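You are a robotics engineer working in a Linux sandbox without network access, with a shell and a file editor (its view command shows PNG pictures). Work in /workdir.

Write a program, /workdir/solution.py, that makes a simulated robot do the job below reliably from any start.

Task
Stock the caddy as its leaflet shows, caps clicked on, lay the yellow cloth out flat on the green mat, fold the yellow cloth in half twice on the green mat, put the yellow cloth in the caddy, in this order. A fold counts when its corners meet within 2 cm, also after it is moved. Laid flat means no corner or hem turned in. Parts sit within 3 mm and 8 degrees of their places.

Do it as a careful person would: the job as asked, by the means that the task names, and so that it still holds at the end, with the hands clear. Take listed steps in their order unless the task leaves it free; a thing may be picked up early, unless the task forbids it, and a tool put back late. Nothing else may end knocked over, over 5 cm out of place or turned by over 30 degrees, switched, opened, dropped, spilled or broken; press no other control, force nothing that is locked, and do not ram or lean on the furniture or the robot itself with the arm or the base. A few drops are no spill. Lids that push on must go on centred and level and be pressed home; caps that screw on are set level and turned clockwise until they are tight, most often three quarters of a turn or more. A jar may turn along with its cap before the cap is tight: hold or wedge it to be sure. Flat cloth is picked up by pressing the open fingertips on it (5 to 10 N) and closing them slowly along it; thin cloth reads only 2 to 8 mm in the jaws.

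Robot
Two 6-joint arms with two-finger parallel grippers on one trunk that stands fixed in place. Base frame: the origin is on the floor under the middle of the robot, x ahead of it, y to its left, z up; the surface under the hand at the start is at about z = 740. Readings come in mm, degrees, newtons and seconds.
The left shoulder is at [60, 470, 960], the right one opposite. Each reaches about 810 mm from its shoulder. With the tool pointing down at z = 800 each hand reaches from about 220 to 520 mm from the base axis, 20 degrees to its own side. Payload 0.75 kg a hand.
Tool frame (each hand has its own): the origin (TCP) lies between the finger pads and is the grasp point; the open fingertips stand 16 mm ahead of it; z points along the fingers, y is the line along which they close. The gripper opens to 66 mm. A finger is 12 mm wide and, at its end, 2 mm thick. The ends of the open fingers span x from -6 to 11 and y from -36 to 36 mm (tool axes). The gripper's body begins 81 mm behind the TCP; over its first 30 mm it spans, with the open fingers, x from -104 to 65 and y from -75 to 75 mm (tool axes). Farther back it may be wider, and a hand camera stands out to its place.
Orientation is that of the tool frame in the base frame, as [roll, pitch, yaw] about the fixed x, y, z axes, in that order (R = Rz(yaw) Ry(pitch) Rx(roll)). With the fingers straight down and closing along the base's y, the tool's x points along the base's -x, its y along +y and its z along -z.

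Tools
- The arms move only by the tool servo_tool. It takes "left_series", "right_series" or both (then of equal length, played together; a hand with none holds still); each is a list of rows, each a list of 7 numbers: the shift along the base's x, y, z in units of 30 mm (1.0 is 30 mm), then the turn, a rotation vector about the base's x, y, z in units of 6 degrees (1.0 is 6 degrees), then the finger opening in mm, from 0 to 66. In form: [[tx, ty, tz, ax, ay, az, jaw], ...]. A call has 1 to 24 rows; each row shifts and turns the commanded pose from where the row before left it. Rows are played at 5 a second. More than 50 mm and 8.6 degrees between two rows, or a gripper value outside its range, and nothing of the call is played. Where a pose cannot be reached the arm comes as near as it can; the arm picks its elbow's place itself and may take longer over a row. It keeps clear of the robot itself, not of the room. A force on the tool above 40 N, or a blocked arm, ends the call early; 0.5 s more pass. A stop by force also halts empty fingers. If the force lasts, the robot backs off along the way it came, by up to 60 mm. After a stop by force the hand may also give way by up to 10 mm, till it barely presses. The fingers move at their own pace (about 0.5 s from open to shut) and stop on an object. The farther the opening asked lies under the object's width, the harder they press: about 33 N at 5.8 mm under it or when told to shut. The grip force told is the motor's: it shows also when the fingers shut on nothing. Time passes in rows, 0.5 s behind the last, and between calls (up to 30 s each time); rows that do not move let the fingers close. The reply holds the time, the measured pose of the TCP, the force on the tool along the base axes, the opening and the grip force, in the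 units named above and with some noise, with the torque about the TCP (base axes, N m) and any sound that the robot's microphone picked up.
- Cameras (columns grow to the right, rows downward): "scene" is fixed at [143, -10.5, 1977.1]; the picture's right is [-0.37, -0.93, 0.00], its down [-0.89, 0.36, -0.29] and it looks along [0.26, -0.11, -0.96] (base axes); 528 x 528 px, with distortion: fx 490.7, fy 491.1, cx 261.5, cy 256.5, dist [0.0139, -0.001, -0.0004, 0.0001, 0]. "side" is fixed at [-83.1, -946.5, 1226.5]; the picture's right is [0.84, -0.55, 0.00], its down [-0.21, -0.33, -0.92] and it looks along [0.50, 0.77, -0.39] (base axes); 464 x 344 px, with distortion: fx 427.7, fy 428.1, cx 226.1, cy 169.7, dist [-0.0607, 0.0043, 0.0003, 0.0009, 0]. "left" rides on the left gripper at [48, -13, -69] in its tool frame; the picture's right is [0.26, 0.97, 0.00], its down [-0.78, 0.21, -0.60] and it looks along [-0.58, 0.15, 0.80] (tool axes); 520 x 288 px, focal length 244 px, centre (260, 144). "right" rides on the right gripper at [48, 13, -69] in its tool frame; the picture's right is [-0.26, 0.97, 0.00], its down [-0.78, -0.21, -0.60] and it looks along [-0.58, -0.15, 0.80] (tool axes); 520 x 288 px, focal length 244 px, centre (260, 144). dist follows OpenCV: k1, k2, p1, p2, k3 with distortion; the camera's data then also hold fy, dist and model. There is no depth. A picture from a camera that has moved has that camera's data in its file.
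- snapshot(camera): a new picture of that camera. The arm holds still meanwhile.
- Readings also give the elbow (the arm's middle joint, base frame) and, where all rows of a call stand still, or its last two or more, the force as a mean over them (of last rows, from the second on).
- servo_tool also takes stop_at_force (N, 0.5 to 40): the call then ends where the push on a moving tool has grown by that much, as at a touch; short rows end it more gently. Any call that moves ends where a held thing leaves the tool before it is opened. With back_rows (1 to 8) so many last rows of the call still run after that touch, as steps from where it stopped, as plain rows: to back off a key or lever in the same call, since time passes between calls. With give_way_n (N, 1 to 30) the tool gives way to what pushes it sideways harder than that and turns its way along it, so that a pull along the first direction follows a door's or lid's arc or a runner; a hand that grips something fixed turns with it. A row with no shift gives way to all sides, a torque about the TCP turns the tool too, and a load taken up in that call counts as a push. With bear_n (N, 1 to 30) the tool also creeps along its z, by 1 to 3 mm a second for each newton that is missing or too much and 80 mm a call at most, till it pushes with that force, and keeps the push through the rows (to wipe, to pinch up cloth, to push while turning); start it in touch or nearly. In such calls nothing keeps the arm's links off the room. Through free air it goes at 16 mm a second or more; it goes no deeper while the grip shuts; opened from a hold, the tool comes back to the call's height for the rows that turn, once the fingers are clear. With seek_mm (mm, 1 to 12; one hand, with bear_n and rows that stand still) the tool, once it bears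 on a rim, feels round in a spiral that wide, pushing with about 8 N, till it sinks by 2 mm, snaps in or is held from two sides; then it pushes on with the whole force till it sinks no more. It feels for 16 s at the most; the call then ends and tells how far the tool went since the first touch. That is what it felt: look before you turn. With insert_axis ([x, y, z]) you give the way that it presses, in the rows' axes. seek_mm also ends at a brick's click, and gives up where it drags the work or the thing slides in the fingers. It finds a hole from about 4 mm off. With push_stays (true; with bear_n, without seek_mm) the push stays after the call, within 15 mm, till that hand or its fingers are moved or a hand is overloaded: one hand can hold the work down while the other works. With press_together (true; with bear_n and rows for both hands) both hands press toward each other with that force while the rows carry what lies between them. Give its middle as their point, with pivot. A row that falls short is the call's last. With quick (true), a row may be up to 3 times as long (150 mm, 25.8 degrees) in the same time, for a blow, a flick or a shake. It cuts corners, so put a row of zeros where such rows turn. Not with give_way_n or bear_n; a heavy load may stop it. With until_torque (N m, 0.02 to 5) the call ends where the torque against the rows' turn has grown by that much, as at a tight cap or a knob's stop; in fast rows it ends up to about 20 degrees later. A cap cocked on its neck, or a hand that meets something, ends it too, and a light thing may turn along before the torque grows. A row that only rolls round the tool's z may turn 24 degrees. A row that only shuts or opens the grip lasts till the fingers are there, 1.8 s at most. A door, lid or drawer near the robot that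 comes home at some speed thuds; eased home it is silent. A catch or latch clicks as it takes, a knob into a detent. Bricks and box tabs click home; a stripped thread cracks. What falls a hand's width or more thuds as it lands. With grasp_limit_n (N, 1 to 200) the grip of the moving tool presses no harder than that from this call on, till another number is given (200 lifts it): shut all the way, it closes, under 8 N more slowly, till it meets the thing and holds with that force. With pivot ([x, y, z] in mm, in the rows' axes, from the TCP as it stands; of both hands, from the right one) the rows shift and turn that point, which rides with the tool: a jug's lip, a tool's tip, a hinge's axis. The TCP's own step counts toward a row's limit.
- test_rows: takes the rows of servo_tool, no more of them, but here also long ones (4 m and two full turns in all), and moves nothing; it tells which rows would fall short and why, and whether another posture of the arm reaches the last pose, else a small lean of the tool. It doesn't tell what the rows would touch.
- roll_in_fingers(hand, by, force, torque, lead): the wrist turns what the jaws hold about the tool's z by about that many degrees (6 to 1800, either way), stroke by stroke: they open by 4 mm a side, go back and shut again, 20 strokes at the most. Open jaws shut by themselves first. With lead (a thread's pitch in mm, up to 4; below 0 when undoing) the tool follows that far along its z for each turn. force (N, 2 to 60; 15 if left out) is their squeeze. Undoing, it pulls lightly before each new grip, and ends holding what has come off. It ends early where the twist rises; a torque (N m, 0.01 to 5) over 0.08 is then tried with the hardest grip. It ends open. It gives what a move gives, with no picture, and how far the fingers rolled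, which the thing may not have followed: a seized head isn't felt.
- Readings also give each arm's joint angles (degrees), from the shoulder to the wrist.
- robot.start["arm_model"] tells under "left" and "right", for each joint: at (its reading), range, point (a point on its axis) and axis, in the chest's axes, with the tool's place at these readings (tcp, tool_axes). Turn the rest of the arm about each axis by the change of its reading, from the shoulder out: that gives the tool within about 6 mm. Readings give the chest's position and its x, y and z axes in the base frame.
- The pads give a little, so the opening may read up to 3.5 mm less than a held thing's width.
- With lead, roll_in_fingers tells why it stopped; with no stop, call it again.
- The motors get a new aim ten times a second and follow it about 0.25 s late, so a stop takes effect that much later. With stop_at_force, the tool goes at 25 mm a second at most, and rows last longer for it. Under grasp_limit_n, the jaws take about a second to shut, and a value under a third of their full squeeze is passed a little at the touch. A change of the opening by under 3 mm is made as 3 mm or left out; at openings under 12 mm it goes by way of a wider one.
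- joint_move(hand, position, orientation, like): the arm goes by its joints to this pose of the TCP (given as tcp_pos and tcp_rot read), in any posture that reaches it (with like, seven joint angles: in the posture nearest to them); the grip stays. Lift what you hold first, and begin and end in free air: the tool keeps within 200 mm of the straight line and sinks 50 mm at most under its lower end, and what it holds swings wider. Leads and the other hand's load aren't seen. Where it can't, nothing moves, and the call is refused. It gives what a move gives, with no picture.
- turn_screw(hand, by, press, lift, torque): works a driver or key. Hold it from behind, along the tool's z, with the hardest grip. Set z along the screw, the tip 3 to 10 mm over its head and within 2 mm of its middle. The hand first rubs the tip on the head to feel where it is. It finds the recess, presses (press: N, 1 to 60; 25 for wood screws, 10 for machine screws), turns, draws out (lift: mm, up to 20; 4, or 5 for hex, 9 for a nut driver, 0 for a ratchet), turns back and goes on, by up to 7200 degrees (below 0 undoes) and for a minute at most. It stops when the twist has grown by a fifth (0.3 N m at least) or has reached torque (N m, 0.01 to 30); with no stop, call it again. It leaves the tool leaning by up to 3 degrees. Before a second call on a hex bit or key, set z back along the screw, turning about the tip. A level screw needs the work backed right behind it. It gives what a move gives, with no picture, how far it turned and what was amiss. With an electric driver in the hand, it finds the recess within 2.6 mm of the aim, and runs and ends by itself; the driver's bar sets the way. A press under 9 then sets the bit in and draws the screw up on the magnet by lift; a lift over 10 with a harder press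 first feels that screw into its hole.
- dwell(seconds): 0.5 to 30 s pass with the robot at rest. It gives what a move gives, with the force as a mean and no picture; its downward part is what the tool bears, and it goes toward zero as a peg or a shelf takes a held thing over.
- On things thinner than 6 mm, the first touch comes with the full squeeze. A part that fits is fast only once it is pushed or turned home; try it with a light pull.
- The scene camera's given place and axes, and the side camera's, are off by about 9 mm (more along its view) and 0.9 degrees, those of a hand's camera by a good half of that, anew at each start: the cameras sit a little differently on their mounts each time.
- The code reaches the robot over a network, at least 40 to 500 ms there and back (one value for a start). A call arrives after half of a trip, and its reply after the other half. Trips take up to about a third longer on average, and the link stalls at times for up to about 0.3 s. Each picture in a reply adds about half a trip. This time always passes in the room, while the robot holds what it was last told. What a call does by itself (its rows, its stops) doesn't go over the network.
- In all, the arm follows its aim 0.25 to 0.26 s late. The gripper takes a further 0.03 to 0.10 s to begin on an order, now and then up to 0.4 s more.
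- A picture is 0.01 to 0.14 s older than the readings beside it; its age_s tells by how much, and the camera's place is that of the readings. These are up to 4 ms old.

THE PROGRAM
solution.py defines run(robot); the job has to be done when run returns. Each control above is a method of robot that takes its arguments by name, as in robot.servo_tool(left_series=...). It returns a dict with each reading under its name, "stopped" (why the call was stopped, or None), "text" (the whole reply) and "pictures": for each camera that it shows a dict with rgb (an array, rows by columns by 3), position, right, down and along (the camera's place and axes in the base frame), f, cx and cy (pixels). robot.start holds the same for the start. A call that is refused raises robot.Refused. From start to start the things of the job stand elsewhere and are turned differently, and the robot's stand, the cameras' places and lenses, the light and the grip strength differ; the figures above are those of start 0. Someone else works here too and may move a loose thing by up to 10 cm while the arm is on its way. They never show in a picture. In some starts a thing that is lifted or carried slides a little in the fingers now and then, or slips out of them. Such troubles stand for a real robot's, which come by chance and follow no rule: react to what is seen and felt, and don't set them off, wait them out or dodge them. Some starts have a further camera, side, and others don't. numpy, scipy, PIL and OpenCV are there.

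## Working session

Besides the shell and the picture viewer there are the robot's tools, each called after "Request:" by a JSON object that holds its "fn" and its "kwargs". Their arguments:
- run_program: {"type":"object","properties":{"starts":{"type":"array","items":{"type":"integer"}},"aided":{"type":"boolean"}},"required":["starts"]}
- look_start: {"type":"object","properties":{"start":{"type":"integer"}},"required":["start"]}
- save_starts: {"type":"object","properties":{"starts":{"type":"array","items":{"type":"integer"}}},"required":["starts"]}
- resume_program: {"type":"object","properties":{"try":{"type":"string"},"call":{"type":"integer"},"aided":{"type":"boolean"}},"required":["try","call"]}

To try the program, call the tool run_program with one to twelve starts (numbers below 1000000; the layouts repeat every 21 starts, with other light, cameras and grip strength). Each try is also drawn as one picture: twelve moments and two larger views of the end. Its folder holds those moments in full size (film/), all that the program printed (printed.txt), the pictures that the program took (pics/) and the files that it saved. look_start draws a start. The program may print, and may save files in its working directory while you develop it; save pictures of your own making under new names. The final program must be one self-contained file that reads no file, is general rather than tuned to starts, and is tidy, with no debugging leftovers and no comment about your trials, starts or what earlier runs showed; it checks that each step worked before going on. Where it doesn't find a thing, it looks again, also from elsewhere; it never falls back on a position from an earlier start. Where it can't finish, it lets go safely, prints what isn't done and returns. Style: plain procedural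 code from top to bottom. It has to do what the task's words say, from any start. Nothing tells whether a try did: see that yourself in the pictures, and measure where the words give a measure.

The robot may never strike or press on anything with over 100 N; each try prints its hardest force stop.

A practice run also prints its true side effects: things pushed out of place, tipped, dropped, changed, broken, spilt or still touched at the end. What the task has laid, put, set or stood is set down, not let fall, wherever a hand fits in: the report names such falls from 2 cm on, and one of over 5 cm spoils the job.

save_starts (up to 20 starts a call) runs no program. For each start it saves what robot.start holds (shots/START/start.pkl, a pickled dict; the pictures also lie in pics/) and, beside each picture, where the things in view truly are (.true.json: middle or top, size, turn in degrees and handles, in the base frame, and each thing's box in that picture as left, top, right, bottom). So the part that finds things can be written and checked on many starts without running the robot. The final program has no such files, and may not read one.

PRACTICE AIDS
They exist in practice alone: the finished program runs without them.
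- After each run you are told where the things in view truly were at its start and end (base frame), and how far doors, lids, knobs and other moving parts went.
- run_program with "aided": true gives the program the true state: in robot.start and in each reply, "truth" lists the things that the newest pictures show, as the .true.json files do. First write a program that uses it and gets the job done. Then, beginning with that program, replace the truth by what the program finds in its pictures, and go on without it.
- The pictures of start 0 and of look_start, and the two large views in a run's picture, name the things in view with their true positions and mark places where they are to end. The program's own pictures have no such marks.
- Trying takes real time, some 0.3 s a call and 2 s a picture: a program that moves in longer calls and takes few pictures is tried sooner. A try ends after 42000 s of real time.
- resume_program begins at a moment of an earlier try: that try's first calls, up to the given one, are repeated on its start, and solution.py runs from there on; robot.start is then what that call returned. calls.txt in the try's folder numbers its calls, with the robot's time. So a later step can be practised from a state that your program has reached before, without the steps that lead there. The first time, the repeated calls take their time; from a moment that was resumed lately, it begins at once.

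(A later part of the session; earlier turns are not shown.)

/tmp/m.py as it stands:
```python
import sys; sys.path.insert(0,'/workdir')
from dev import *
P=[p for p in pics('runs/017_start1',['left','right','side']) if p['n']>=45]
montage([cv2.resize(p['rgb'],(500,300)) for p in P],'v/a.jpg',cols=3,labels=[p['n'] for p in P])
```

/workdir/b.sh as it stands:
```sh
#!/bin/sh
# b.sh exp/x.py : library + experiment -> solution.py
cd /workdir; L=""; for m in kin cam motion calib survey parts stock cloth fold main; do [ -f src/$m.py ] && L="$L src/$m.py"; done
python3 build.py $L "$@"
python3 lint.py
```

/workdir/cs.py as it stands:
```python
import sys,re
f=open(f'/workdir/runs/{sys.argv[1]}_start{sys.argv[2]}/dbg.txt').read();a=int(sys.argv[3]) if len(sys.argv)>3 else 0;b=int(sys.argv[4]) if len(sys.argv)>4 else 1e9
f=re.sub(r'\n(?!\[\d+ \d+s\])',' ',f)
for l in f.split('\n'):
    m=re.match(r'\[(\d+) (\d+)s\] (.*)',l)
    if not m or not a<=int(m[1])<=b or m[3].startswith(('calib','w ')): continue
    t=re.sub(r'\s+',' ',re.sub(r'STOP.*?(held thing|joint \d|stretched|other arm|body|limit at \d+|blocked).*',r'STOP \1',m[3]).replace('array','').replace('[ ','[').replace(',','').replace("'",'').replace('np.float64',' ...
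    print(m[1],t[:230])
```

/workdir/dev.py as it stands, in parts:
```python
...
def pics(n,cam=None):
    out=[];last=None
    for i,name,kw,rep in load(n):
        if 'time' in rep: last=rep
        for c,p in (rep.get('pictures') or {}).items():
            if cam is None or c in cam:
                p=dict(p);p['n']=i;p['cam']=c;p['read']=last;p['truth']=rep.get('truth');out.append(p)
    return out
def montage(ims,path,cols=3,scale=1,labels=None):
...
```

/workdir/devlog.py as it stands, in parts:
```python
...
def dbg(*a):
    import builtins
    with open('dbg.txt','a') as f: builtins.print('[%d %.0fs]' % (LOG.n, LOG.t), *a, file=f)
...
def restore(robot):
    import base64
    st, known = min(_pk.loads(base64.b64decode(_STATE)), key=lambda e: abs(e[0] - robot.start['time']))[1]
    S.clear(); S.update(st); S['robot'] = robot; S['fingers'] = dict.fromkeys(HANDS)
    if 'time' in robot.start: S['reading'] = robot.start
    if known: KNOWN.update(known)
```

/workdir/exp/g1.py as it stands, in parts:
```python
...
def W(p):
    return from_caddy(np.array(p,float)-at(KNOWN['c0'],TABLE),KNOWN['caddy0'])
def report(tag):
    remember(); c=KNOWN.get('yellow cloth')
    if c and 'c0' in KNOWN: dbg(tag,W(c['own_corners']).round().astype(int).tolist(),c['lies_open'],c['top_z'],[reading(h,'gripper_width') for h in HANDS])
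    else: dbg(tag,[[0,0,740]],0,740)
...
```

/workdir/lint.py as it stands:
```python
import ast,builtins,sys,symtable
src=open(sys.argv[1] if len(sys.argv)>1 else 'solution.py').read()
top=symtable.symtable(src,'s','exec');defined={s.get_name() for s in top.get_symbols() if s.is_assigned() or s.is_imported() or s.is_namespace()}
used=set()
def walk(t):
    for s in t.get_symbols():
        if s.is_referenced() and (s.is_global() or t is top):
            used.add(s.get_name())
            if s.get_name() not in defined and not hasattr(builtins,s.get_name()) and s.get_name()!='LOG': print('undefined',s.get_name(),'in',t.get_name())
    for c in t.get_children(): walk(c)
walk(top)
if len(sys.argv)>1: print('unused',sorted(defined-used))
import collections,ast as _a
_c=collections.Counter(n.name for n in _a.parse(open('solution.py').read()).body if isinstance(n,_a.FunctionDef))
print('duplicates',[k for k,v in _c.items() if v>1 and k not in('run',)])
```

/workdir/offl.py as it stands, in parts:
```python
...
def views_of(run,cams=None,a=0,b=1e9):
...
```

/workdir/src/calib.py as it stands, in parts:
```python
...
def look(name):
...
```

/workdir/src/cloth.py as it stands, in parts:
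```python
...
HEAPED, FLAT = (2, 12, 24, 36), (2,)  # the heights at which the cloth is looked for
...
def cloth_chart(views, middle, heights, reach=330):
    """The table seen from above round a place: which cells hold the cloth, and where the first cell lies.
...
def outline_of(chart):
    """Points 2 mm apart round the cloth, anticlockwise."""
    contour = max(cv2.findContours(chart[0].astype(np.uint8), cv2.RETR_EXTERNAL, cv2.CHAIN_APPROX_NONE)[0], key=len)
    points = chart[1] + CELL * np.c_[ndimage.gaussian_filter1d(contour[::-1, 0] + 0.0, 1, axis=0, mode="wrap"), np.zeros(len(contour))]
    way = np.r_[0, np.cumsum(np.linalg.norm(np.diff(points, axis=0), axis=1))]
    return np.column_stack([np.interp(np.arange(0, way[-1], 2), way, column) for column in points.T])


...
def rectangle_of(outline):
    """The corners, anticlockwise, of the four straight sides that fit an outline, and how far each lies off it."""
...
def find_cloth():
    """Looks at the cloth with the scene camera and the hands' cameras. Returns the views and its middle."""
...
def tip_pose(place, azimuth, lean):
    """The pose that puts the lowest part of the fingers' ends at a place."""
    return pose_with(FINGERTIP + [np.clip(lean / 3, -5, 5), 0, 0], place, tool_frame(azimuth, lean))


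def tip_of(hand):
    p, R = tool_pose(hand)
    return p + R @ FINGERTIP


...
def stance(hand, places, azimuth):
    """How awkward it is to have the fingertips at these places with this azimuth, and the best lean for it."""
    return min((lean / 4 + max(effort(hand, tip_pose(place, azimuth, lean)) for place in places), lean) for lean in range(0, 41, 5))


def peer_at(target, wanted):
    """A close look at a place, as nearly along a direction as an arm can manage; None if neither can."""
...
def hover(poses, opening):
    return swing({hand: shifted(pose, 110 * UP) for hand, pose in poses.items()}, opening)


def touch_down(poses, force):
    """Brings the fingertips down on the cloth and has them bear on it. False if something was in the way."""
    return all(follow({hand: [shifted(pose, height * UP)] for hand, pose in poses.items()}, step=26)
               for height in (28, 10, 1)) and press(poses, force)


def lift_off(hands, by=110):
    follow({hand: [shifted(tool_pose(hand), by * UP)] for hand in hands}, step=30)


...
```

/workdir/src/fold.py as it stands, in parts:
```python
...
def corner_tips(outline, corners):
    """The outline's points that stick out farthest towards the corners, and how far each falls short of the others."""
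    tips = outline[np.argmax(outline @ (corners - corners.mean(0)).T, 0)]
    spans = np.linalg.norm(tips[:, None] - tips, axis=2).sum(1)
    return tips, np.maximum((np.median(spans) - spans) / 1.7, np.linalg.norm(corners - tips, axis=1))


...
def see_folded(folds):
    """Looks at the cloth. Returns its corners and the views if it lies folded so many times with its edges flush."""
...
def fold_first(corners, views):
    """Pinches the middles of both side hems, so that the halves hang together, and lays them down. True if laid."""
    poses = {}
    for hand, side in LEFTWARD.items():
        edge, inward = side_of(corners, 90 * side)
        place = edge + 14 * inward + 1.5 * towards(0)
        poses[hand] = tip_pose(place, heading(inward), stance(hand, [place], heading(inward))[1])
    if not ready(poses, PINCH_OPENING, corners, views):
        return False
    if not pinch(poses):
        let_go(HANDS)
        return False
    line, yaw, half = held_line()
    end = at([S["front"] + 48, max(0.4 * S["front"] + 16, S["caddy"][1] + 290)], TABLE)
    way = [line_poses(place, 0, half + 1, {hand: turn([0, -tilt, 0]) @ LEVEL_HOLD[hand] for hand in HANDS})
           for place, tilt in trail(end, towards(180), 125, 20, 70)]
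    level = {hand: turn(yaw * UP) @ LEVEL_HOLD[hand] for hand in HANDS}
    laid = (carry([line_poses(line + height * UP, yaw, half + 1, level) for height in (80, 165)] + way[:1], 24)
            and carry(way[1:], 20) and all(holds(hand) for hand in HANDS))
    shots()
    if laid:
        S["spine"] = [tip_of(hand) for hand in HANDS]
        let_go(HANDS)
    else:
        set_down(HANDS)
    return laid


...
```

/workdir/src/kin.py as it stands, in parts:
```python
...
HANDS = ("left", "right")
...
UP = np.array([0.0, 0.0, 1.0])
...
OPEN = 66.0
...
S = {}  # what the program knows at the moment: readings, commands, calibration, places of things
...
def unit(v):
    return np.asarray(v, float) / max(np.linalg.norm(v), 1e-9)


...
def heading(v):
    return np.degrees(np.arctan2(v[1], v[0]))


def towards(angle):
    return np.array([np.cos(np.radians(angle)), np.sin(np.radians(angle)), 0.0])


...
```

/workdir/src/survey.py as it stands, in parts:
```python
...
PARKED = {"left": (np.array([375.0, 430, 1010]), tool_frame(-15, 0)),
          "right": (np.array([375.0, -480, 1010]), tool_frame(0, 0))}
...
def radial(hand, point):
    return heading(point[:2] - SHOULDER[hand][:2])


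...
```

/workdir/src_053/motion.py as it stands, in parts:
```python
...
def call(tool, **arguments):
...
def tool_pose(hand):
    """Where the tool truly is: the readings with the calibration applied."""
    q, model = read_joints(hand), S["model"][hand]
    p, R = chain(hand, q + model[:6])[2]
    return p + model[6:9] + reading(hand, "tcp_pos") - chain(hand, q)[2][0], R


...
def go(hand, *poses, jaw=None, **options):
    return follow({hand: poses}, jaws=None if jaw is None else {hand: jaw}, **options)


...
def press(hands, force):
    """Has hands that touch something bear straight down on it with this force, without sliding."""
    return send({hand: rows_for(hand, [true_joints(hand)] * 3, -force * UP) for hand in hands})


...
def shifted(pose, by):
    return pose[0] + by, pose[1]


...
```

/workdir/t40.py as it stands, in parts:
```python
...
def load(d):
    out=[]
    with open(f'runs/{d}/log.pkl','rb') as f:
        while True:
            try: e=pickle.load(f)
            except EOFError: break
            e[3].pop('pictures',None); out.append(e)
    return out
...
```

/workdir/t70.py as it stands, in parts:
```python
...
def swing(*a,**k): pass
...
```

```bash
cd /workdir && cat devlog.py | head -90; python3 cs.py 054 64 150 260 | cut -c1-170; cat exp/cl.py | head -40
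```

```text
# ---- dev logging (not part of the final program)
import pickle as _pk
class _Log:
    def __init__(s, r):
        s._r = r; s.Refused = r.Refused; s.start = r.start; s.n = 0; s.truth = r.start.get('truth'); s.t = 0
        s._g = open('state.pkl', 'wb'); s._f = open('log.pkl', 'wb'); s._w('start', {}, r.start)
    def _w(s, name, kw, rep):
        _pk.dump((s.n, name, kw, rep), s._f); s._f.flush()
    def __getattr__(s, name):
        f = getattr(s._r, name)
        def g(**kw):
            rep = f(**kw); s.n += 1
            if rep.get('truth'): s.truth = rep['truth']
            s.t = rep.get('time', s.t)
            s._w(name, kw, rep)
            _pk.dump((s.n, ({k: v for k, v in S.items() if k not in ('robot', 'fingers', 'FIT', 'views', 'slacks', 'most')}, globals().get('KNOWN'))), s._g); s._g.flush()
            return rep
        return g
_run = run
def run(robot):
    import builtins
    lg = _Log(robot)
    globals()['LOG'] = lg
    globals()['print'] = lambda *a, **k: builtins.print('[%d %.0fs]' % (lg.n, lg.t), *a, flush=True, **k)
    np.set_printoptions(precision=1, suppress=True, linewidth=200)
    _run(lg)
def dbg(*a):
    import builtins
    with open('dbg.txt','a') as f: builtins.print('[%d %.0fs]' % (LOG.n, LOG.t), *a, file=f)
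def true(name):
    for t in LOG.truth or []:
        if name in t['name']: return t
def restore(robot):
    import base64
    st, known = min(_pk.loads(base64.b64decode(_STATE)), key=lambda e: abs(e[0] - robot.start['time']))[1]
    S.clear(); S.update(st); S['robot'] = robot; S['fingers'] = dict.fromkeys(HANDS)
    if 'time' in robot.start: S['reading'] = robot.start
    if known: KNOWN.update(known)
151 slid [(left ([3.1 1. 0.9])) (right ([4.2 -2.1 -1.2]))]
157 see 5 [[559 153 741|566 -106 741|293 -115 741|304 182 741]] 0.93 759.0 [65.8 66.0]
157 area 0.97 flaw 19.0 [296. 291. 267. 303.] 270.0 [4. 20. 11. 5.]
163 slid [(left ([-4.4 -17.7 2.1]))]
169 see 6 [[609 149 741|565 -107 741|298 -93 741|351 197 741]] 0.9 769.0 [65.6 66.0]
169 area 0.94 flaw 13.9 [287. 289. 264. 297.] 271.0 [6. 13. 11. 2.]
175 slid [(left ([3.2 -1.3 1. ])) (right ([3.4 -2.4 -1.3]))]
181 see 7 [[592 152 741|536 -116 741|260 -95 741|305 197 741]] 0.99 750.0 [66.0 65.6]
181 area 1.02 flaw 16.1 [299. 294. 292. 301.] 275.0 [4. 20. 6. 4.]
181 rub [554. -137. 740.] 16.0 [543. -125. 740.]
187 slid [(right ([-9.2 13.1 -1.2]))]
193 see 8 [[592 152 741|539 -121 741|260 -95 741|305 197 741]] 1.0 749.0 [66.0 65.6]
193 area 1.03 flaw 15.3 [299. 299. 291. 299.] 277.0 [3. 18. 5. 4.]
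193 rub [554. -141. 740.] 15.0 [543. -130. 740.]
199 slid [(right ([4.8 -2.2 0.9]))]
205 see 9 [[592 152 741|537 -123 741|260 -95 741|305 197 741]] 1.0 749.0 [66.0 65.6]
205 area 1.03 flaw 15.6 [298. 301. 291. 298.] 276.0 [4. 18. 5. 4.]
205 rub [553. -143. 740.] 16.0 [541. -133. 740.]
211 slid [(right ([-3.3 6.8 -0.8]))]
217 see 10 [[596 148 741|539 -127 741|260 -94 741|307 195 741]] 1.0 747.0 [66.0 65.8]
217 area 1.03 flaw 15.2 [300. 301. 293. 296.] 277.0 [4. 19. 5. 4.]
217 rub [554. -147. 740.] 15.0 [545. -134. 740.]
223 slid [(right ([-3.7 11.1 -0.6]))]
229 see 11 [[600 141 741|539 -137 741|260 -94 741|311 192 741]] 1.0 747.0 [66.0 65.6]
229 area 1.03 flaw 11.2 [300. 304. 293. 293.] 284.0 [6. 12. 5. 4.]
229 hem 19 True
229 grips [(left ([341. 174.]) -93) (right ([297. -84.]) 76)]
232 lost 0
238 pinch [(left ([340.8 173.5 740.6]) 2.6) (right ([292.5 -84.3 738.9]) 3.8)]
241 stretched 1 271
250 see 12 [[537 171 741|522 -108 741|274 -126 743|280 159 741]] 0.88 769.0 [65.6 65.6]
250 area 0.9 flaw 16.0 [264. 298. 258. 296.] 246.0 [3. 21. 7. 9.]
256 slid [(left ([-10.9 -21. 1.1])) (right ([-7.1 8.3 -0.3]))]
NAMES=dict(bottle='blue spray bottle',tube='swab tube',brush='yellow dusting brush',puffer='red air puffer',cap='orange spray cap',lid='green swab lid')
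KNOWN={}
def true_off(name): return None
def remember():
    for t in LOG.truth or []: KNOWN[t['name']]=t
def W(p):
    return from_caddy(np.array(p,float)-at(KNOWN['c0'],TABLE))
def corners():
    remember(); return W(KNOWN['yellow cloth']['own_corners'])
def report(tag):
    remember(); c=KNOWN['yellow cloth']
    dbg(tag,corners().round().astype(int).tolist(),c['lies_open'],c['top_z'],[reading(h,'gripper_width') for h in HANDS],{k:v for k,v in c.items() if k not in ('name','centre','corners','top_z','own_corners','lies_open','box')} or '')
def quick_prepare(robot,clear=True):
    begin(robot); S.update(feet={},seated=[]); remember()
    e=TAB[str([int(v) for v in KNOWN['yellow cloth']['centre'][:2]])]; KNOWN.update(e['things']); KNOWN['start']=e['start']
    KNOWN['c0']=KNOWN['white cleaning caddy']['centre'][:2]; S['caddy']=np.array(e['caddy'])
    for h in HANDS: S['model'][h]=np.array(e[h][0]); S['gain'][h]=np.array(e[h][1])
    S['leaflet']=S['caddy'][0]+158; swing(PARKED,OPEN)
    if not clear: return
    k=0
    for n,full in NAMES.items():
        if full in KNOWN and KNOWN[full]['centre'][1]>KNOWN['c0'][1]+60:
            f=at(W(KNOWN[full]['centre']),TABLE); az=radial('right',f)
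            lean=next(l for l in range(0,50,5) if strain('right',shifted(grip_pose(n,f,az,l),110*UP))<100)
            g=grip_pose(n,f,az,lean); rise('right',900); swing({'right':(at(g[0],900),g[1])},OPEN); descend('right',g,(30,0)); still(['right'],[0]); rise('right',930)
            swing({'right':(np.array([480,S['caddy'][1]-230,900.]),tool_frame(0,0))}); still(['right'],[OPEN]); k+=1
    rise('right',930); swing(PARKED,OPEN)
def lean_for(hand,places,az,least=0):
    return next((l for l in range(least,60,3) if all(strain(hand,tip_pose(p,az,l))<100 and np.linalg.norm(tip_pose(p,az,l)[0]-HAND_LENGTH*tool_frame(az,l)[:,2]-SHOULDER[hand])<585 for p in places)),45)
def shots():
    look('scene')
    try: look('side')
    except Stuck: pass
def overview(cy):
    swing(PARKED,OPEN); shots()
    look_from('left',viewpoint('left',np.array([430,cy,TABLE]),-45,-15,480)); swing({'left':PARKED['left']})
def release(hands,up=60):
    still(hands,[25]); follow({h:[shifted(tool_pose(h),up*UP)] for h in hands})
```

```bash
cd /workdir && sed -i "s/KNOWN\['caddy0'\])$/KNOWN.get('caddy0'))/" exp/g1.py && grep -n "def from_caddy" -A6 src/*.py && cat > exp/f14.py <<'E'
def rep(tag): swing(PARKED,OPEN); look('scene'); report(tag)
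def cornerat(c,az): return max(c,key=lambda k:k@towards(az))
def survey_cloth():
    views, middle = find_cloth(); outline=outline_of(cloth_chart(views, middle, FLAT)); corners,flaw=rectangle_of(outline)
    tips,gaps=corner_tips(outline,corners); report('see'); dbg('  flaw',round(flaw,1),gaps.round(),corners.round()[:,:2].tolist())
    return corners,views,outline
def iron(corner,outline,middle,secs=0,glide=22,pull=0,force=7):
    edge = outline[np.linalg.norm(outline - corner, axis=1).argmin()]
    inward = unit(edge - corner + 10 * unit(middle - corner))
    hinge = corner + max(10.5, np.linalg.norm(edge - corner)) * inward
    (cost,lean),az,hand=min((stance(h,[hinge],heading(inward)+by),heading(inward)+by,h) for h in HANDS for by in (-90,90,-70,70,-110,110))
    dbg('  iron',hand,round(cost),lean,round(az),hinge.round())
    pose=tip_pose(hinge,az,lean)
    hover({hand:shifted(pose,glide*inward)},9)
    go(hand,shifted(pose,glide*inward+30*UP),shifted(pose,glide*inward+12*UP),step=26)
    look(hand)
    go(hand,shifted(pose,4*UP),shifted(pose,UP),step=8)
    press([hand],force); dbg('   at',tip_of(hand)-hinge)
    if secs: call('dwell',seconds=secs)
    if pull: go(hand,shifted(tool_pose(hand),-pull*inward),step=8,push=-force*UP)
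    look(hand); look('scene'); report('pressed')
    lift_off([hand],25); look(hand); lift_off([hand])
    rep('IRONED')
def run(robot):
    restore(robot); S['leeway']=99; S.setdefault('feet',{}); t=robot.start['time']
    corners,views,outline=survey_cloth(); mid=corners.mean(0)
    if t>430:
        iron(cornerat(corners,135),outline,mid,glide=0)
        iron(cornerat(corners,135),outline,mid,secs=4,glide=0,force=12)
        iron(cornerat(corners,-45),outline,mid)
        corners,views,outline=survey_cloth()
        fold_first(corners,views); see_folded(1)
    elif t<215:
        for az in (135,-45): iron(cornerat(corners,az),outline,mid)
        corners,views,outline=survey_cloth()
        for az in (135,-45): iron(cornerat(corners,az),outline,mid,secs=4,pull=8,force=12)
        survey_cloth()
    else:
        c=cornerat(corners,-45); edge = outline[np.linalg.norm(outline - c, axis=1).argmin()]; u=unit(mid-c)
        peer_at(c+15*u,[0.3,1,-0.6]); report('LOW')
        for start,length,force in ((14,30,4),):
            stroke=[edge+start*u,edge+(start+length)*u]; hand='right'
            (cost, lean), azimuth = min((stance(hand, stroke, radial(hand, stroke[0]) + by), radial(hand, stroke[0]) + by) for by in (0, 25, -25, 50, -50))
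            starts={hand:tip_pose(stroke[0],azimuth,lean)}; swing(PARKED,OPEN); hover(starts,0); touch_down(starts,force); look(hand); look('scene'); report('down')
            for k in range(4):
                go(hand,shifted(tool_pose(hand),10*u),step=5,push=-force*UP); look(hand); look('scene'); report('in'); dbg('   at',tip_of(hand)-edge)
            lift_off([hand]); rep('RUBBED')
        peer_at(c+35*u,[0.3,1,-0.6]); report('LOW')
E
grep "^121 " runs/038_start3/calls.txt | cut -c1-60; grep "^193 " runs/054_start64/calls.txt | cut -c1-60; grep "^306 " runs/054_start83/calls.txt | cut -c1-60
sed -i 's/place = edge + 14 \* inward + 1.5 \* towards(0)/place = edge + 14 * inward - 0.5 * towards(0)/' src/fold.py
./b.sh exp/g1.py exp/f14.py --resume 054_start83 306 038_start3 121 054_start64 193
```

```text
src/calib.py:38:def from_caddy(points, caddy=None):
src/calib.py-39-    x, y, yaw = S["caddy"] if caddy is None else caddy
src/calib.py-40-    return points @ turn([0, 0, yaw]).T + [x, y, TABLE]
src/calib.py-41-
src/calib.py-42-
src/calib.py-43-def to_caddy(points, caddy=None):
src/calib.py-44-    x, y, yaw = S["caddy"] if caddy is None else caddy
121 215.8 s snapshot
193 346.8 s snapshot
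306 545.5 s snapshot
duplicates []
```

```bash
cd /workdir && sed -i 's/t<215/t<250/' exp/f14.py && ./b.sh exp/g1.py exp/f14.py --resume 054_start83 306 038_start3 121 054_start64 193 && python3 - <<'E'
import pickle
def last(run,n):
    with open(f'runs/{run}/state.pkl','rb') as f:
        while True:
            try: k,v=pickle.load(f)
            except EOFError: break
            if k<=n: st=v
    return st
a=last('038_start3',121);b=last('054_start83',306)
print(sorted(a[0]));print(sorted(b[0]));print([k for k in a[1] if len(k)<8],[k for k in b[1] if len(k)<8])
E
cat src/cam.py; grep -n "fingers" src/*.py | grep 'S\['
```

```text
duplicates []
['caddy', 'feet', 'front', 'gain', 'jaw', 'lead', 'leaflet', 'model', 'play', 'push', 'reading', 'seated', 'slack', 'sounds', 'until']
['caddy', 'feet', 'front', 'gain', 'heap', 'jaw', 'leaflet', 'leeway', 'model', 'play', 'push', 'reading', 'seated', 'sounds', 'until']
['caddy', 'start', 'c0'] ['caddy', 'c0', 'caddy0']
# ---------------------------------------------------------------- cameras and outlines

def project(view, points):
    """Pixels (column, row) of points; those behind the camera go far off the picture."""
    c = (points - view["t"]) @ view["R"]
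    depth = c[..., 2:]
    xy = np.where(depth > 5, c[..., :2] / np.maximum(depth, 5), 50.0)
    r2 = np.minimum((xy**2).sum(-1, keepdims=True), 1.5)
    return xy * (1 + view["k"][0] * r2 + view["k"][1] * r2**2) * view["f"] + view["centre"]


def rays(view, pixels):
    seen = (np.asarray(pixels, float) - view["centre"]) / view["f"]
    xy = seen
    for _ in range(4):
        r2 = (xy**2).sum(-1, keepdims=True)
        xy = seen / (1 + view["k"][0] * r2 + view["k"][1] * r2**2)
    d = np.concatenate([xy, np.ones_like(xy[..., :1])], -1) @ view["R"].T
    return d / np.linalg.norm(d, axis=-1, keepdims=True)


def on_plane(view, pixels, z):
    d = rays(view, pixels)
    return view["t"] + d * (z - view["t"][2]) / np.minimum(d[..., 2:], -1e-3)


def sample(image, pixels, outside=0.0, order=1):
    return ndimage.map_coordinates(image, [pixels[..., 1], pixels[..., 0]], order=order, cval=outside)


def raw_view(name, picture):
    """A picture with its camera as the robot reports it."""
    u, _, v = np.linalg.svd(np.array([picture["right"], picture["down"], picture["along"]], float).T)
    return {"name": name, "rgb": picture["rgb"], "R": u @ v, "t": np.array(picture["position"], float),
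            "f": np.array([picture["f"], picture.get("fy", picture["f"])], float),
            "centre": np.array([picture["cx"], picture["cy"]]) - 0.5, "k": list(picture.get("dist", [0, 0]))[:2],
            "free": np.ones(picture["rgb"].shape[:2], np.float32)}


def nudged(view, x):
    """The view with its camera turned (x[:3]) and shifted (x[3:6]) in its own axes."""
    return dict(view, R=view["R"] @ turn(x[:3]), t=view["t"] + view["R"] @ x[3:6])


def line_samples(a, b, outward, step):
    """Rows of (point, tangent, outward direction) along a straight edge."""
    count = max(2, int(np.linalg.norm(b - a) / step))
    points = a + ((np.arange(count) + 0.5) / count)[:, None] * (b - a)
    return np.c_[points, np.tile(np.r_[unit(b - a), outward], (count, 1))]


def box_outline(low, high, eye, step):
    """Samples of those edges of an upright box that form its outline seen from `eye`."""
    ends, out = np.array([low, high], float), []
    for along in range(3):
        i, j = (along + 1) % 3, (along + 2) % 3
        for si in (0, 1):
            for sj in (0, 1):
                if ((eye[i] > ends[si, i]) == si) == ((eye[j] > ends[sj, j]) == sj):
                    continue
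                a, outward = ends[0].copy(), np.zeros(3)
                a[i], a[j] = ends[si, i], ends[sj, j]
                outward[i], outward[j] = 2 * si - 1, 2 * sj - 1
                b = a.copy()
                b[along] = ends[1, along]
                out.append(line_samples(a, b, outward, step))
    return np.vstack(out)


def find_edges(view, image, samples, radius, least):
    """Searches across each sample for the place where `image` rises outwards.

    Returns the pixels found, the outline's normals and which samples found an edge."""
    points = samples[:, :3]
    start = project(view, points)
    along = project(view, points + 0.5 * samples[:, 3:6]) - start
    along /= np.maximum(np.linalg.norm(along, axis=1, keepdims=True), 1e-9)
    normal = along[:, ::-1] * [1, -1]
    normal *= np.sign(((project(view, points + 0.5 * samples[:, 6:9]) - start) * normal).sum(1))[:, None]
    steps = np.arange(-radius - 1, radius + 1.01, 0.5)
    line = start[:, None] + steps[:, None] * normal[:, None]
    profile = sum(sample(image, line + k * along[:, None], np.nan) for k in (-1, 0, 1)) / 3
    free = sample(view["free"], line, order=0)
    rise = np.nan_to_num(profile[:, 2:] - profile[:, :-2]) * free[:, 1:-1]
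    steps = steps[1:-1]
    row = np.arange(len(points))
    best = np.clip((rise * np.exp(-0.7 * (steps / radius)**2)).argmax(1), 1, len(steps) - 2)
    before, peak, after = rise[row, best - 1], rise[row, best], rise[row, best + 1]
    offset = steps[best] + 0.5 * np.clip(0.5 * (before - after) / np.minimum(before - 2 * peak + after, -1e-6), -1, 1)
    found = (peak > least) & (free[:, len(steps) // 2 + 1] > 0) & (peak >= before) & (peak >= after)
    return start + offset[:, None] * normal, normal, found


def edge_errors(view, points, pixels, normals):
    return ((project(view, points) - pixels) * normals).sum(1)

src/calib.py:77:    margin = 9 if view["name"] in S["fingers"] else 31
src/calib.py:113:    S["fingers"][hand] = camera, edges
src/calib.py:208:    camera, fingers = S["fingers"][hand]
```

```bash
cd /workdir && grep -n '"heap"' src/*.py; cat > t79.py <<'E'
from offl import *
V,K=views_of('runs/038_start3',None,114,121)
print([(v['name'],v['n']) for v in V], S['gain'].keys())
S.setdefault('heap',None)
ch=cloth_chart(V,np.array([470,20,740.]),FLAT);print(rectangle_of(outline_of(ch)))
print(stance('left',[np.array([345,170,740.])],45))
E
python3 t79.py
```

```text
src/stock.py:75:    to_heap = np.linalg.norm(points[points[:, 2] < TABLE + 35, None, :2] - S["heap"][:, :2], axis=2)
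src/stock.py:102:    S["heap"] = places[(cloth * free).sum(0) > 0.75 * free.sum(0) + 0.2]
[('scene', 118), ('left', 120), ('right', 121)] dict_keys(['left', 'right', 'scene'])
(array([[ 334.43, -111.74,  740.  ],
       [ 632.08,  -92.62,  740.  ],
       [ 619.03,  174.56,  740.  ],
       [ 327.77,  195.95,  740.  ]]), np.float64(17.190786944824833))
(np.float64(0.0), 0)
```

```bash
cd /workdir && sed -i "s/S.setdefault('feet',{}); t=/S.setdefault('heap',np.zeros((0,3))); t=/" exp/f14.py && sed -n 55,82p src/stock.py && ./b.sh exp/g1.py exp/f14.py --resume 054_start83 306 038_start3 121 054_start64 193
```

```text
    q, span = joints_at(hand, pose), wrist_span(hand, pose)
    return (200 * (not within_limits(hand, q) or span > 594) + max(0, span - 560) / 4 + max(0, 30 - abs(q[4]))
            + max(0, abs(q[3]) - 40) / 4 + max(0, abs(q[5]) - 110) / 4)


def would_reach(hand, poses):
    last, rows = tool_pose(hand), []
    for pose in poses:
        rows.append([*((pose[0] - last[0]) / 30).tolist(), *(turn_vector(pose[1] @ last[1].T) / 6).tolist(), OPEN])
        last = pose
    return not any("fall short" in key for key in call("test_rows", **{hand + "_series": rows}))


def grip_pose(name, foot, azimuth, lean):
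    return pose_with(PAD, foot + GRIP_HEIGHT[name] * UP, tool_frame(azimuth, lean))


def grip_cost(name, foot, azimuth, lean, opening, rise):
    pose = grip_pose(name, foot, azimuth, lean)
    points = np.vstack(gripper_pieces(opening)) @ pose[1].T + pose[0]
    to_heap = np.linalg.norm(points[points[:, 2] < TABLE + 35, None, :2] - S["heap"][:, :2], axis=2)
    return (max(strain("right", pose), strain("right", shifted(pose, rise * UP)))
            + 4 * max(0, 7 - clearance(points, name)) + max(0, 12 - np.min(to_heap, initial=99))
            + abs(wrap(azimuth - radial("right", foot))) / 40)


def plan_grips(name, foot, yaw):
    """Ways to carry a part to its seat, best first: lean, azimuth at the pick, azimuth at the seat, width held."""
duplicates []
```

Request:
{"fn": "resume_program", "kwargs": {"try": "054_start83", "call": 306, "aided": true}}

```text
start 83: the program ran to its end; ended at 649 s after 68 calls; force stops 0; side effects: none; picture: runs/057_start83/film.png
truly, at the start (base frame, mm): blue spray bottle middle [390.0, -33.0, 794.0], turned -29.0 degrees; swab tube middle [320.0, -260.0, 781.0], turned -40.0 degrees; yellow dusting brush middle [296.0, -188.0, 785.0], turned -80.0 degrees; red air puffer middle [284.0, -47.0, 796.0], turned 34.0 degrees; orange spray cap middle [328.0, -353.0, 752.0], turned 89.0 degrees; green swab lid middle [363.0, -403.0, 748.0], turned 140.0 degrees; yellow cloth middle [463.0, -48.0, 759.0], its own corners [[410.0, 6.0, 741.0], [399.0, -90.0, 784.0], [545.0, -130.0, 741.0], [510.0, 5.0, 744.0]], 26% lying open; green mat top [574.0, 16.0, 740.0], turned -90.0 degrees; caddy top [471.0, -260.0, 744.0], turned -90.0 degrees; white cleaning caddy middle [500.0, -260.0, 754.0], turned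 -90.0 degrees
truly, at the end (base frame, mm): blue spray bottle middle [537.0, -501.0, 757.0], turned -98.0 degrees; swab tube middle [320.0, -260.0, 781.0], turned -40.0 degrees; yellow dusting brush middle [408.0, -478.0, 747.0], turned -80.0 degrees; red air puffer middle [536.0, -408.0, 762.0], turned -47.0 degrees; orange spray cap middle [328.0, -353.0, 752.0], turned 89.0 degrees; green swab lid middle [363.0, -403.0, 748.0], turned 140.0 degrees; yellow cloth middle [362.0, 120.0, 743.0], its own corners [[430.0, 268.0, 746.0], [435.0, -24.0, 742.0], [430.0, -28.0, 741.0], [427.0, 269.0, 746.0]], 52% lying open; green mat top [574.0, 16.0, 740.0], turned -90.0 degrees; caddy top [471.0, -260.0, 744.0], turned -90.0 degrees
```

Request:
{"fn": "resume_program", "kwargs": {"try": "038_start3", "call": 121, "aided": true}}

```text
start 3: the program ran to its end; ended at 306 s after 67 calls; force stops 1, the hardest at 40 N; side effects: none; picture: runs/058_start3/film.png
truly, at the start (base frame, mm): blue spray bottle middle [374.0, -201.0, 793.0], turned 73.0 degrees; swab tube middle [353.0, -400.0, 781.0], turned -75.0 degrees; yellow dusting brush middle [367.0, -288.0, 785.0], turned -96.0 degrees; red air puffer middle [504.0, -71.0, 796.0], turned 70.0 degrees; orange spray cap middle [372.0, 80.0, 752.0], turned 139.0 degrees; green swab lid middle [482.0, -410.0, 748.0], turned -130.0 degrees; yellow cloth middle [565.0, 8.0, 758.0], its own corners [[520.0, 42.0, 741.0], [475.0, -22.0, 754.0], [668.0, -53.0, 741.0], [560.0, 66.0, 755.0]], 27% lying open; green mat top [624.0, 15.0, 740.0], turned -90.0 degrees; caddy top [521.0, -260.0, 744.0], turned -90.0 degrees; white cleaning caddy middle [550.0, -260.0, 754.0], turned -90.0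 degrees
truly, at the end (base frame, mm): blue spray bottle middle [374.0, -201.0, 793.0], turned 73.0 degrees; swab tube middle [353.0, -400.0, 781.0], turned -75.0 degrees; yellow dusting brush middle [367.0, -288.0, 785.0], turned -96.0 degrees; red air puffer middle [444.0, -583.0, 762.0], turned -4.0 degrees; orange spray cap middle [354.0, -525.0, 751.0], turned 84.0 degrees; green swab lid middle [482.0, -410.0, 748.0], turned -130.0 degrees; yellow cloth middle [476.0, 43.0, 742.0], its own corners [[592.0, 121.0, 741.0], [329.0, 182.0, 756.0], [332.0, -109.0, 741.0], [624.0, -91.0, 748.0]], 96% lying open; green mat top [624.0, 15.0, 740.0], turned -90.0 degrees; caddy top [521.0, -260.0, 744.0], turned -90.0 degrees; white cleaning caddy middle [550.0, -260.0, 754.0], turned -90.0 degrees
```

```bash
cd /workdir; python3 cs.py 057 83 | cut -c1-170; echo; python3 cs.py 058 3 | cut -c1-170
```

```text
5 see [[597 156 741|581 -131 741|288 -123 741|306 167 741]] 0.98 750.0 [66.0 66.0]
5 flaw 7.1 [7. 4. 3. 8.|[286.0 -128.0|581.0 -134.0|597.0 158.0|302.0 171.0]]
5 iron left 0 0 -150 [310. 164. 740.]
10 at [-1.1 -0.2 0.4]
12 pressed [[597 156 741|581 -131 741|288 -122 741|306 172 740]] 0.98 748.0 [8.2 66.0]
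17 IRONED [[597 156 741|581 -131 741|288 -122 741|306 172 741]] 0.98 748.0 [65.5 66.0]
17 iron left 0 0 -150 [310. 164. 740.]
22 at [1.3 -0.1 0.2]
25 pressed [[597 156 741|581 -131 741|288 -122 741|306 173 740]] 0.98 748.0 [7.9 66.0]
30 IRONED [[597 156 741|581 -131 741|288 -122 741|305 174 741]] 0.98 748.0 [66.0 66.0]
30 iron right 173 25 21 [574. -126. 740.]
35 at [4.8 2.5 0.2]
37 pressed [[597 156 741|580 -132 740|288 -122 741|305 174 741]] 0.98 748.0 [66.0 9.3]
42 IRONED [[597 156 741|580 -133 741|288 -122 741|305 174 741]] 0.98 748.0 [66.0 66.0]
47 see [[597 156 741|580 -133 741|288 -122 741|305 174 741]] 0.98 748.0 [66.0 66.0]
47 flaw 6.4 [6. 4. 3. 5.|[286.0 -127.0|581.0 -135.0|598.0 157.0|303.0 172.0]]
50 lost 0
56 pinch [(left ([449.4 148.6 740.1]) 2.5) (right ([433.3 -114.3 738.8]) 2.5)]
68 FOLD1 [[435 270 746|440 -22 742|435 -26 741|432 271 746]] 0.52 753.0 [65.5 65.5]
68 area 0 flaw 7.2 [149. 300. 149. 299.|[292.0 -31.0|441.0 -26.0|437.0 274.0|288.0 268.0]|-3. -10. -7. -8.]

5 see [[594 125 742|335 177 757|336 -111 741|626 -84 752]] 0.94 761.0 [66.0 66.0]
5 flaw 19.2 [2. 13. 22. 17.|[334.0 -112.0|633.0 -92.0|619.0 178.0|327.0 195.0]]
5 iron left 0 0 -136 [339. 182. 740.]
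10 at [0.2 -0.7 0.8]
12 pressed [[594 125 742|326 185 740|336 -111 741|626 -84 752]] 0.95 761.0 [8.8 66.0]
17 IRONED [[593 125 741|331 181 756|335 -110 741|626 -84 752]] 0.94 761.0 [66.0 66.0]
17 iron right 45 30 25 [625. -85. 740.]
22 at [2. -0.7 -0.9]
24 pressed [[593 125 741|331 181 756|335 -110 741|630 -84 740]] 0.94 761.0 [66.0 8.2]
29 IRONED [[593 125 741|331 181 756|335 -110 741|628 -84 747]] 0.94 761.0 [66.0 66.0]
34 see [[593 125 741|331 181 756|335 -110 741|628 -84 747]] 0.94 761.0 [66.0 66.0]
34 flaw 19.4 [2. 12. 20. 16.|[334.0 -111.0|632.0 -93.0|619.0 178.0|326.0 195.0]]
34 iron left 0 0 -143 [335. 183. 740.]
39 at [-2. -0.5 0.7]
43 pressed [[589 128 741|320 193 740|331 -104 741|624 -82 750]] 0.96 761.0 [8.2 66.0]
48 IRONED [[589 128 741|326 188 756|331 -104 741|624 -82 750]] 0.96 761.0 [66.0 66.0]
48 iron right 44 30 24 [624. -85. 740.]
53 at [3.7 -0.4 -1. ]
57 pressed [[589 128 741|326 187 756|331 -104 741|625 -83 740]] 0.96 761.0 [66.0 8.7]
62 IRONED [[589 128 741|326 187 756|331 -104 741|623 -84 748]] 0.96 761.0 [66.0 66.0]
67 see [[589 128 741|326 187 756|331 -104 741|623 -84 748]] 0.96 761.0 [66.0 66.0]
67 flaw 18.8 [2. 10. 22. 14.|[330.0 -106.0|629.0 -91.0|614.0 183.0|320.0 199.0]]
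```

```bash
cd /workdir; python3 lint.py; tail -c 300 solution.py
```

```text
duplicates []
   import base64
    st, known = min(_pk.loads(base64.b64decode(_STATE)), key=lambda e: abs(e[0] - robot.start['time']))[1]
    S.clear(); S.update(st); S['robot'] = robot; S['fingers'] = dict.fromkeys(HANDS)
    if 'time' in robot.start: S['reading'] = robot.start
    if known: KNOWN.update(known)
```

Request:
{"fn": "resume_program", "kwargs": {"try": "054_start64", "call": 193, "aided": true}}

```text
start 64: the program ran to its end; ended at 394 s after 38 calls; force stops 1, the hardest at 40 N; side effects: none; picture: runs/059_start64/film.png
truly, at the start (base frame, mm): blue spray bottle middle [412.0, -445.0, 793.0], turned 9.0 degrees; swab tube middle [510.0, -413.0, 781.0], turned 136.0 degrees; yellow dusting brush middle [323.0, -206.0, 785.0], turned -73.0 degrees; red air puffer middle [404.0, 41.0, 796.0], turned -85.0 degrees; orange spray cap middle [329.0, -28.0, 752.0], turned -75.0 degrees; green swab lid middle [328.0, -149.0, 748.0], turned 165.0 degrees; yellow cloth middle [509.0, -32.0, 756.0], its own corners [[458.0, 3.0, 741.0], [438.0, -77.0, 749.0], [621.0, -75.0, 741.0], [522.0, 33.0, 741.0]], 27% lying open; green mat top [574.0, 15.0, 740.0], turned -90.0 degrees; caddy top [471.0, -260.0, 744.0], turned -90.0 degrees; white cleaning caddy middle [500.0, -260.0, 754.0], turned -90.0 degrees
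truly, at the end (base frame, mm): blue spray bottle middle [412.0, -445.0, 793.0], turned 9.0 degrees; swab tube middle [510.0, -413.0, 781.0], turned 136.0 degrees; yellow dusting brush middle [323.0, -206.0, 785.0], turned -73.0 degrees; red air puffer middle [509.0, -540.0, 763.0], turned -146.0 degrees; orange spray cap middle [375.0, -386.0, 751.0], turned 54.0 degrees; green swab lid middle [459.0, -415.0, 748.0], turned 9.0 degrees; yellow cloth middle [440.0, 23.0, 742.0], its own corners [[605.0, 144.0, 741.0], [534.0, -119.0, 741.0], [272.0, -102.0, 741.0], [318.0, 190.0, 741.0]], 98% lying open; green mat top [574.0, 15.0, 740.0], turned -90.0 degrees; caddy top [471.0, -260.0, 744.0], turned -90.0 degrees; white cleaning caddy middle [500.0, -260.0, 754.0], turned -90.0 degrees; caddy leaflet middle [750.0, -194.0, 873.0], turned -90.0 degrees; white data lead middle [392.0, 722.0, 743.0]; blue network lead middle [467.0, 723.0, 743.0]; finned aluminium block middle [447.0, -598.0, 757.0], turned -86.0 degrees; brass thumb nut middle [357.0, -570.0, 750.0], turned -90.0 degrees
```

```bash
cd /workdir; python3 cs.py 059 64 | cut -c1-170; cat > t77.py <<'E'
from offl import *
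import sys
run=sys.argv[1]
P=pics(run,['left','right'])
ims=[];lab=[]
for p in P:
    if int(sys.argv[2])<=p['n']<=int(sys.argv[3]):
        ims.append(cv2.resize(p['rgb'],None,fx=1.1,fy=1.1,interpolation=cv2.INTER_CUBIC));lab.append(str(p['n'])+p['cam'])
montage(ims,'v/a.jpg',cols=3,labels=lab)
E
python3 t77.py runs/059_start64 6 99
```

```text
5 see [[592 152 741|539 -121 741|260 -95 741|305 197 741]] 1.0 749.0 [66.0 65.6]
5 flaw 15.4 [4. 19. 5. 4.|[258.0 -95.0|554.0 -141.0|594.0 155.0|307.0 200.0]]
5 peer right 34 [502. -220. 794.|0.4 0.8 -0.5] 115
10 LOW [[592 152 741|539 -121 741|260 -95 741|305 197 741]] 1.0 749.0 [66.0 65.6]
18 down [[592 152 741|539 -121 741|260 -95 741|305 197 741]] 0.99 751.0 [66.0 0.0]
21 in [[592 152 741|539 -121 741|260 -95 741|305 197 741]] 0.99 751.0 [66.0 0.0]
21 at [-9.7 15.2 -1.1]
24 in [[592 152 741|539 -121 741|260 -95 741|305 197 741]] 0.99 749.0 [66.0 0.0]
24 at [-10.5 16.1 -1.1]
27 in [[592 152 741|530 -110 741|260 -95 741|305 197 741]] 0.98 756.0 [66.0 0.0]
27 at [-17. 24.2 -0.8]
30 in [[592 152 741|525 -104 741|260 -95 741|305 197 741]] 0.97 759.0 [66.0 0.0]
30 at [-24. 33.6 -1. ]
33 RUBBED [[592 152 741|522 -111 741|260 -95 741|305 197 741]] 0.98 758.0 [66.0 65.6]
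33 peer right 32 [516. -212. 794.|0.2 0.9 -0.5] 115
38 LOW [[592 152 741|522 -111 741|260 -95 741|305 197 741]] 0.98 758.0 [66.0 65.6]
```

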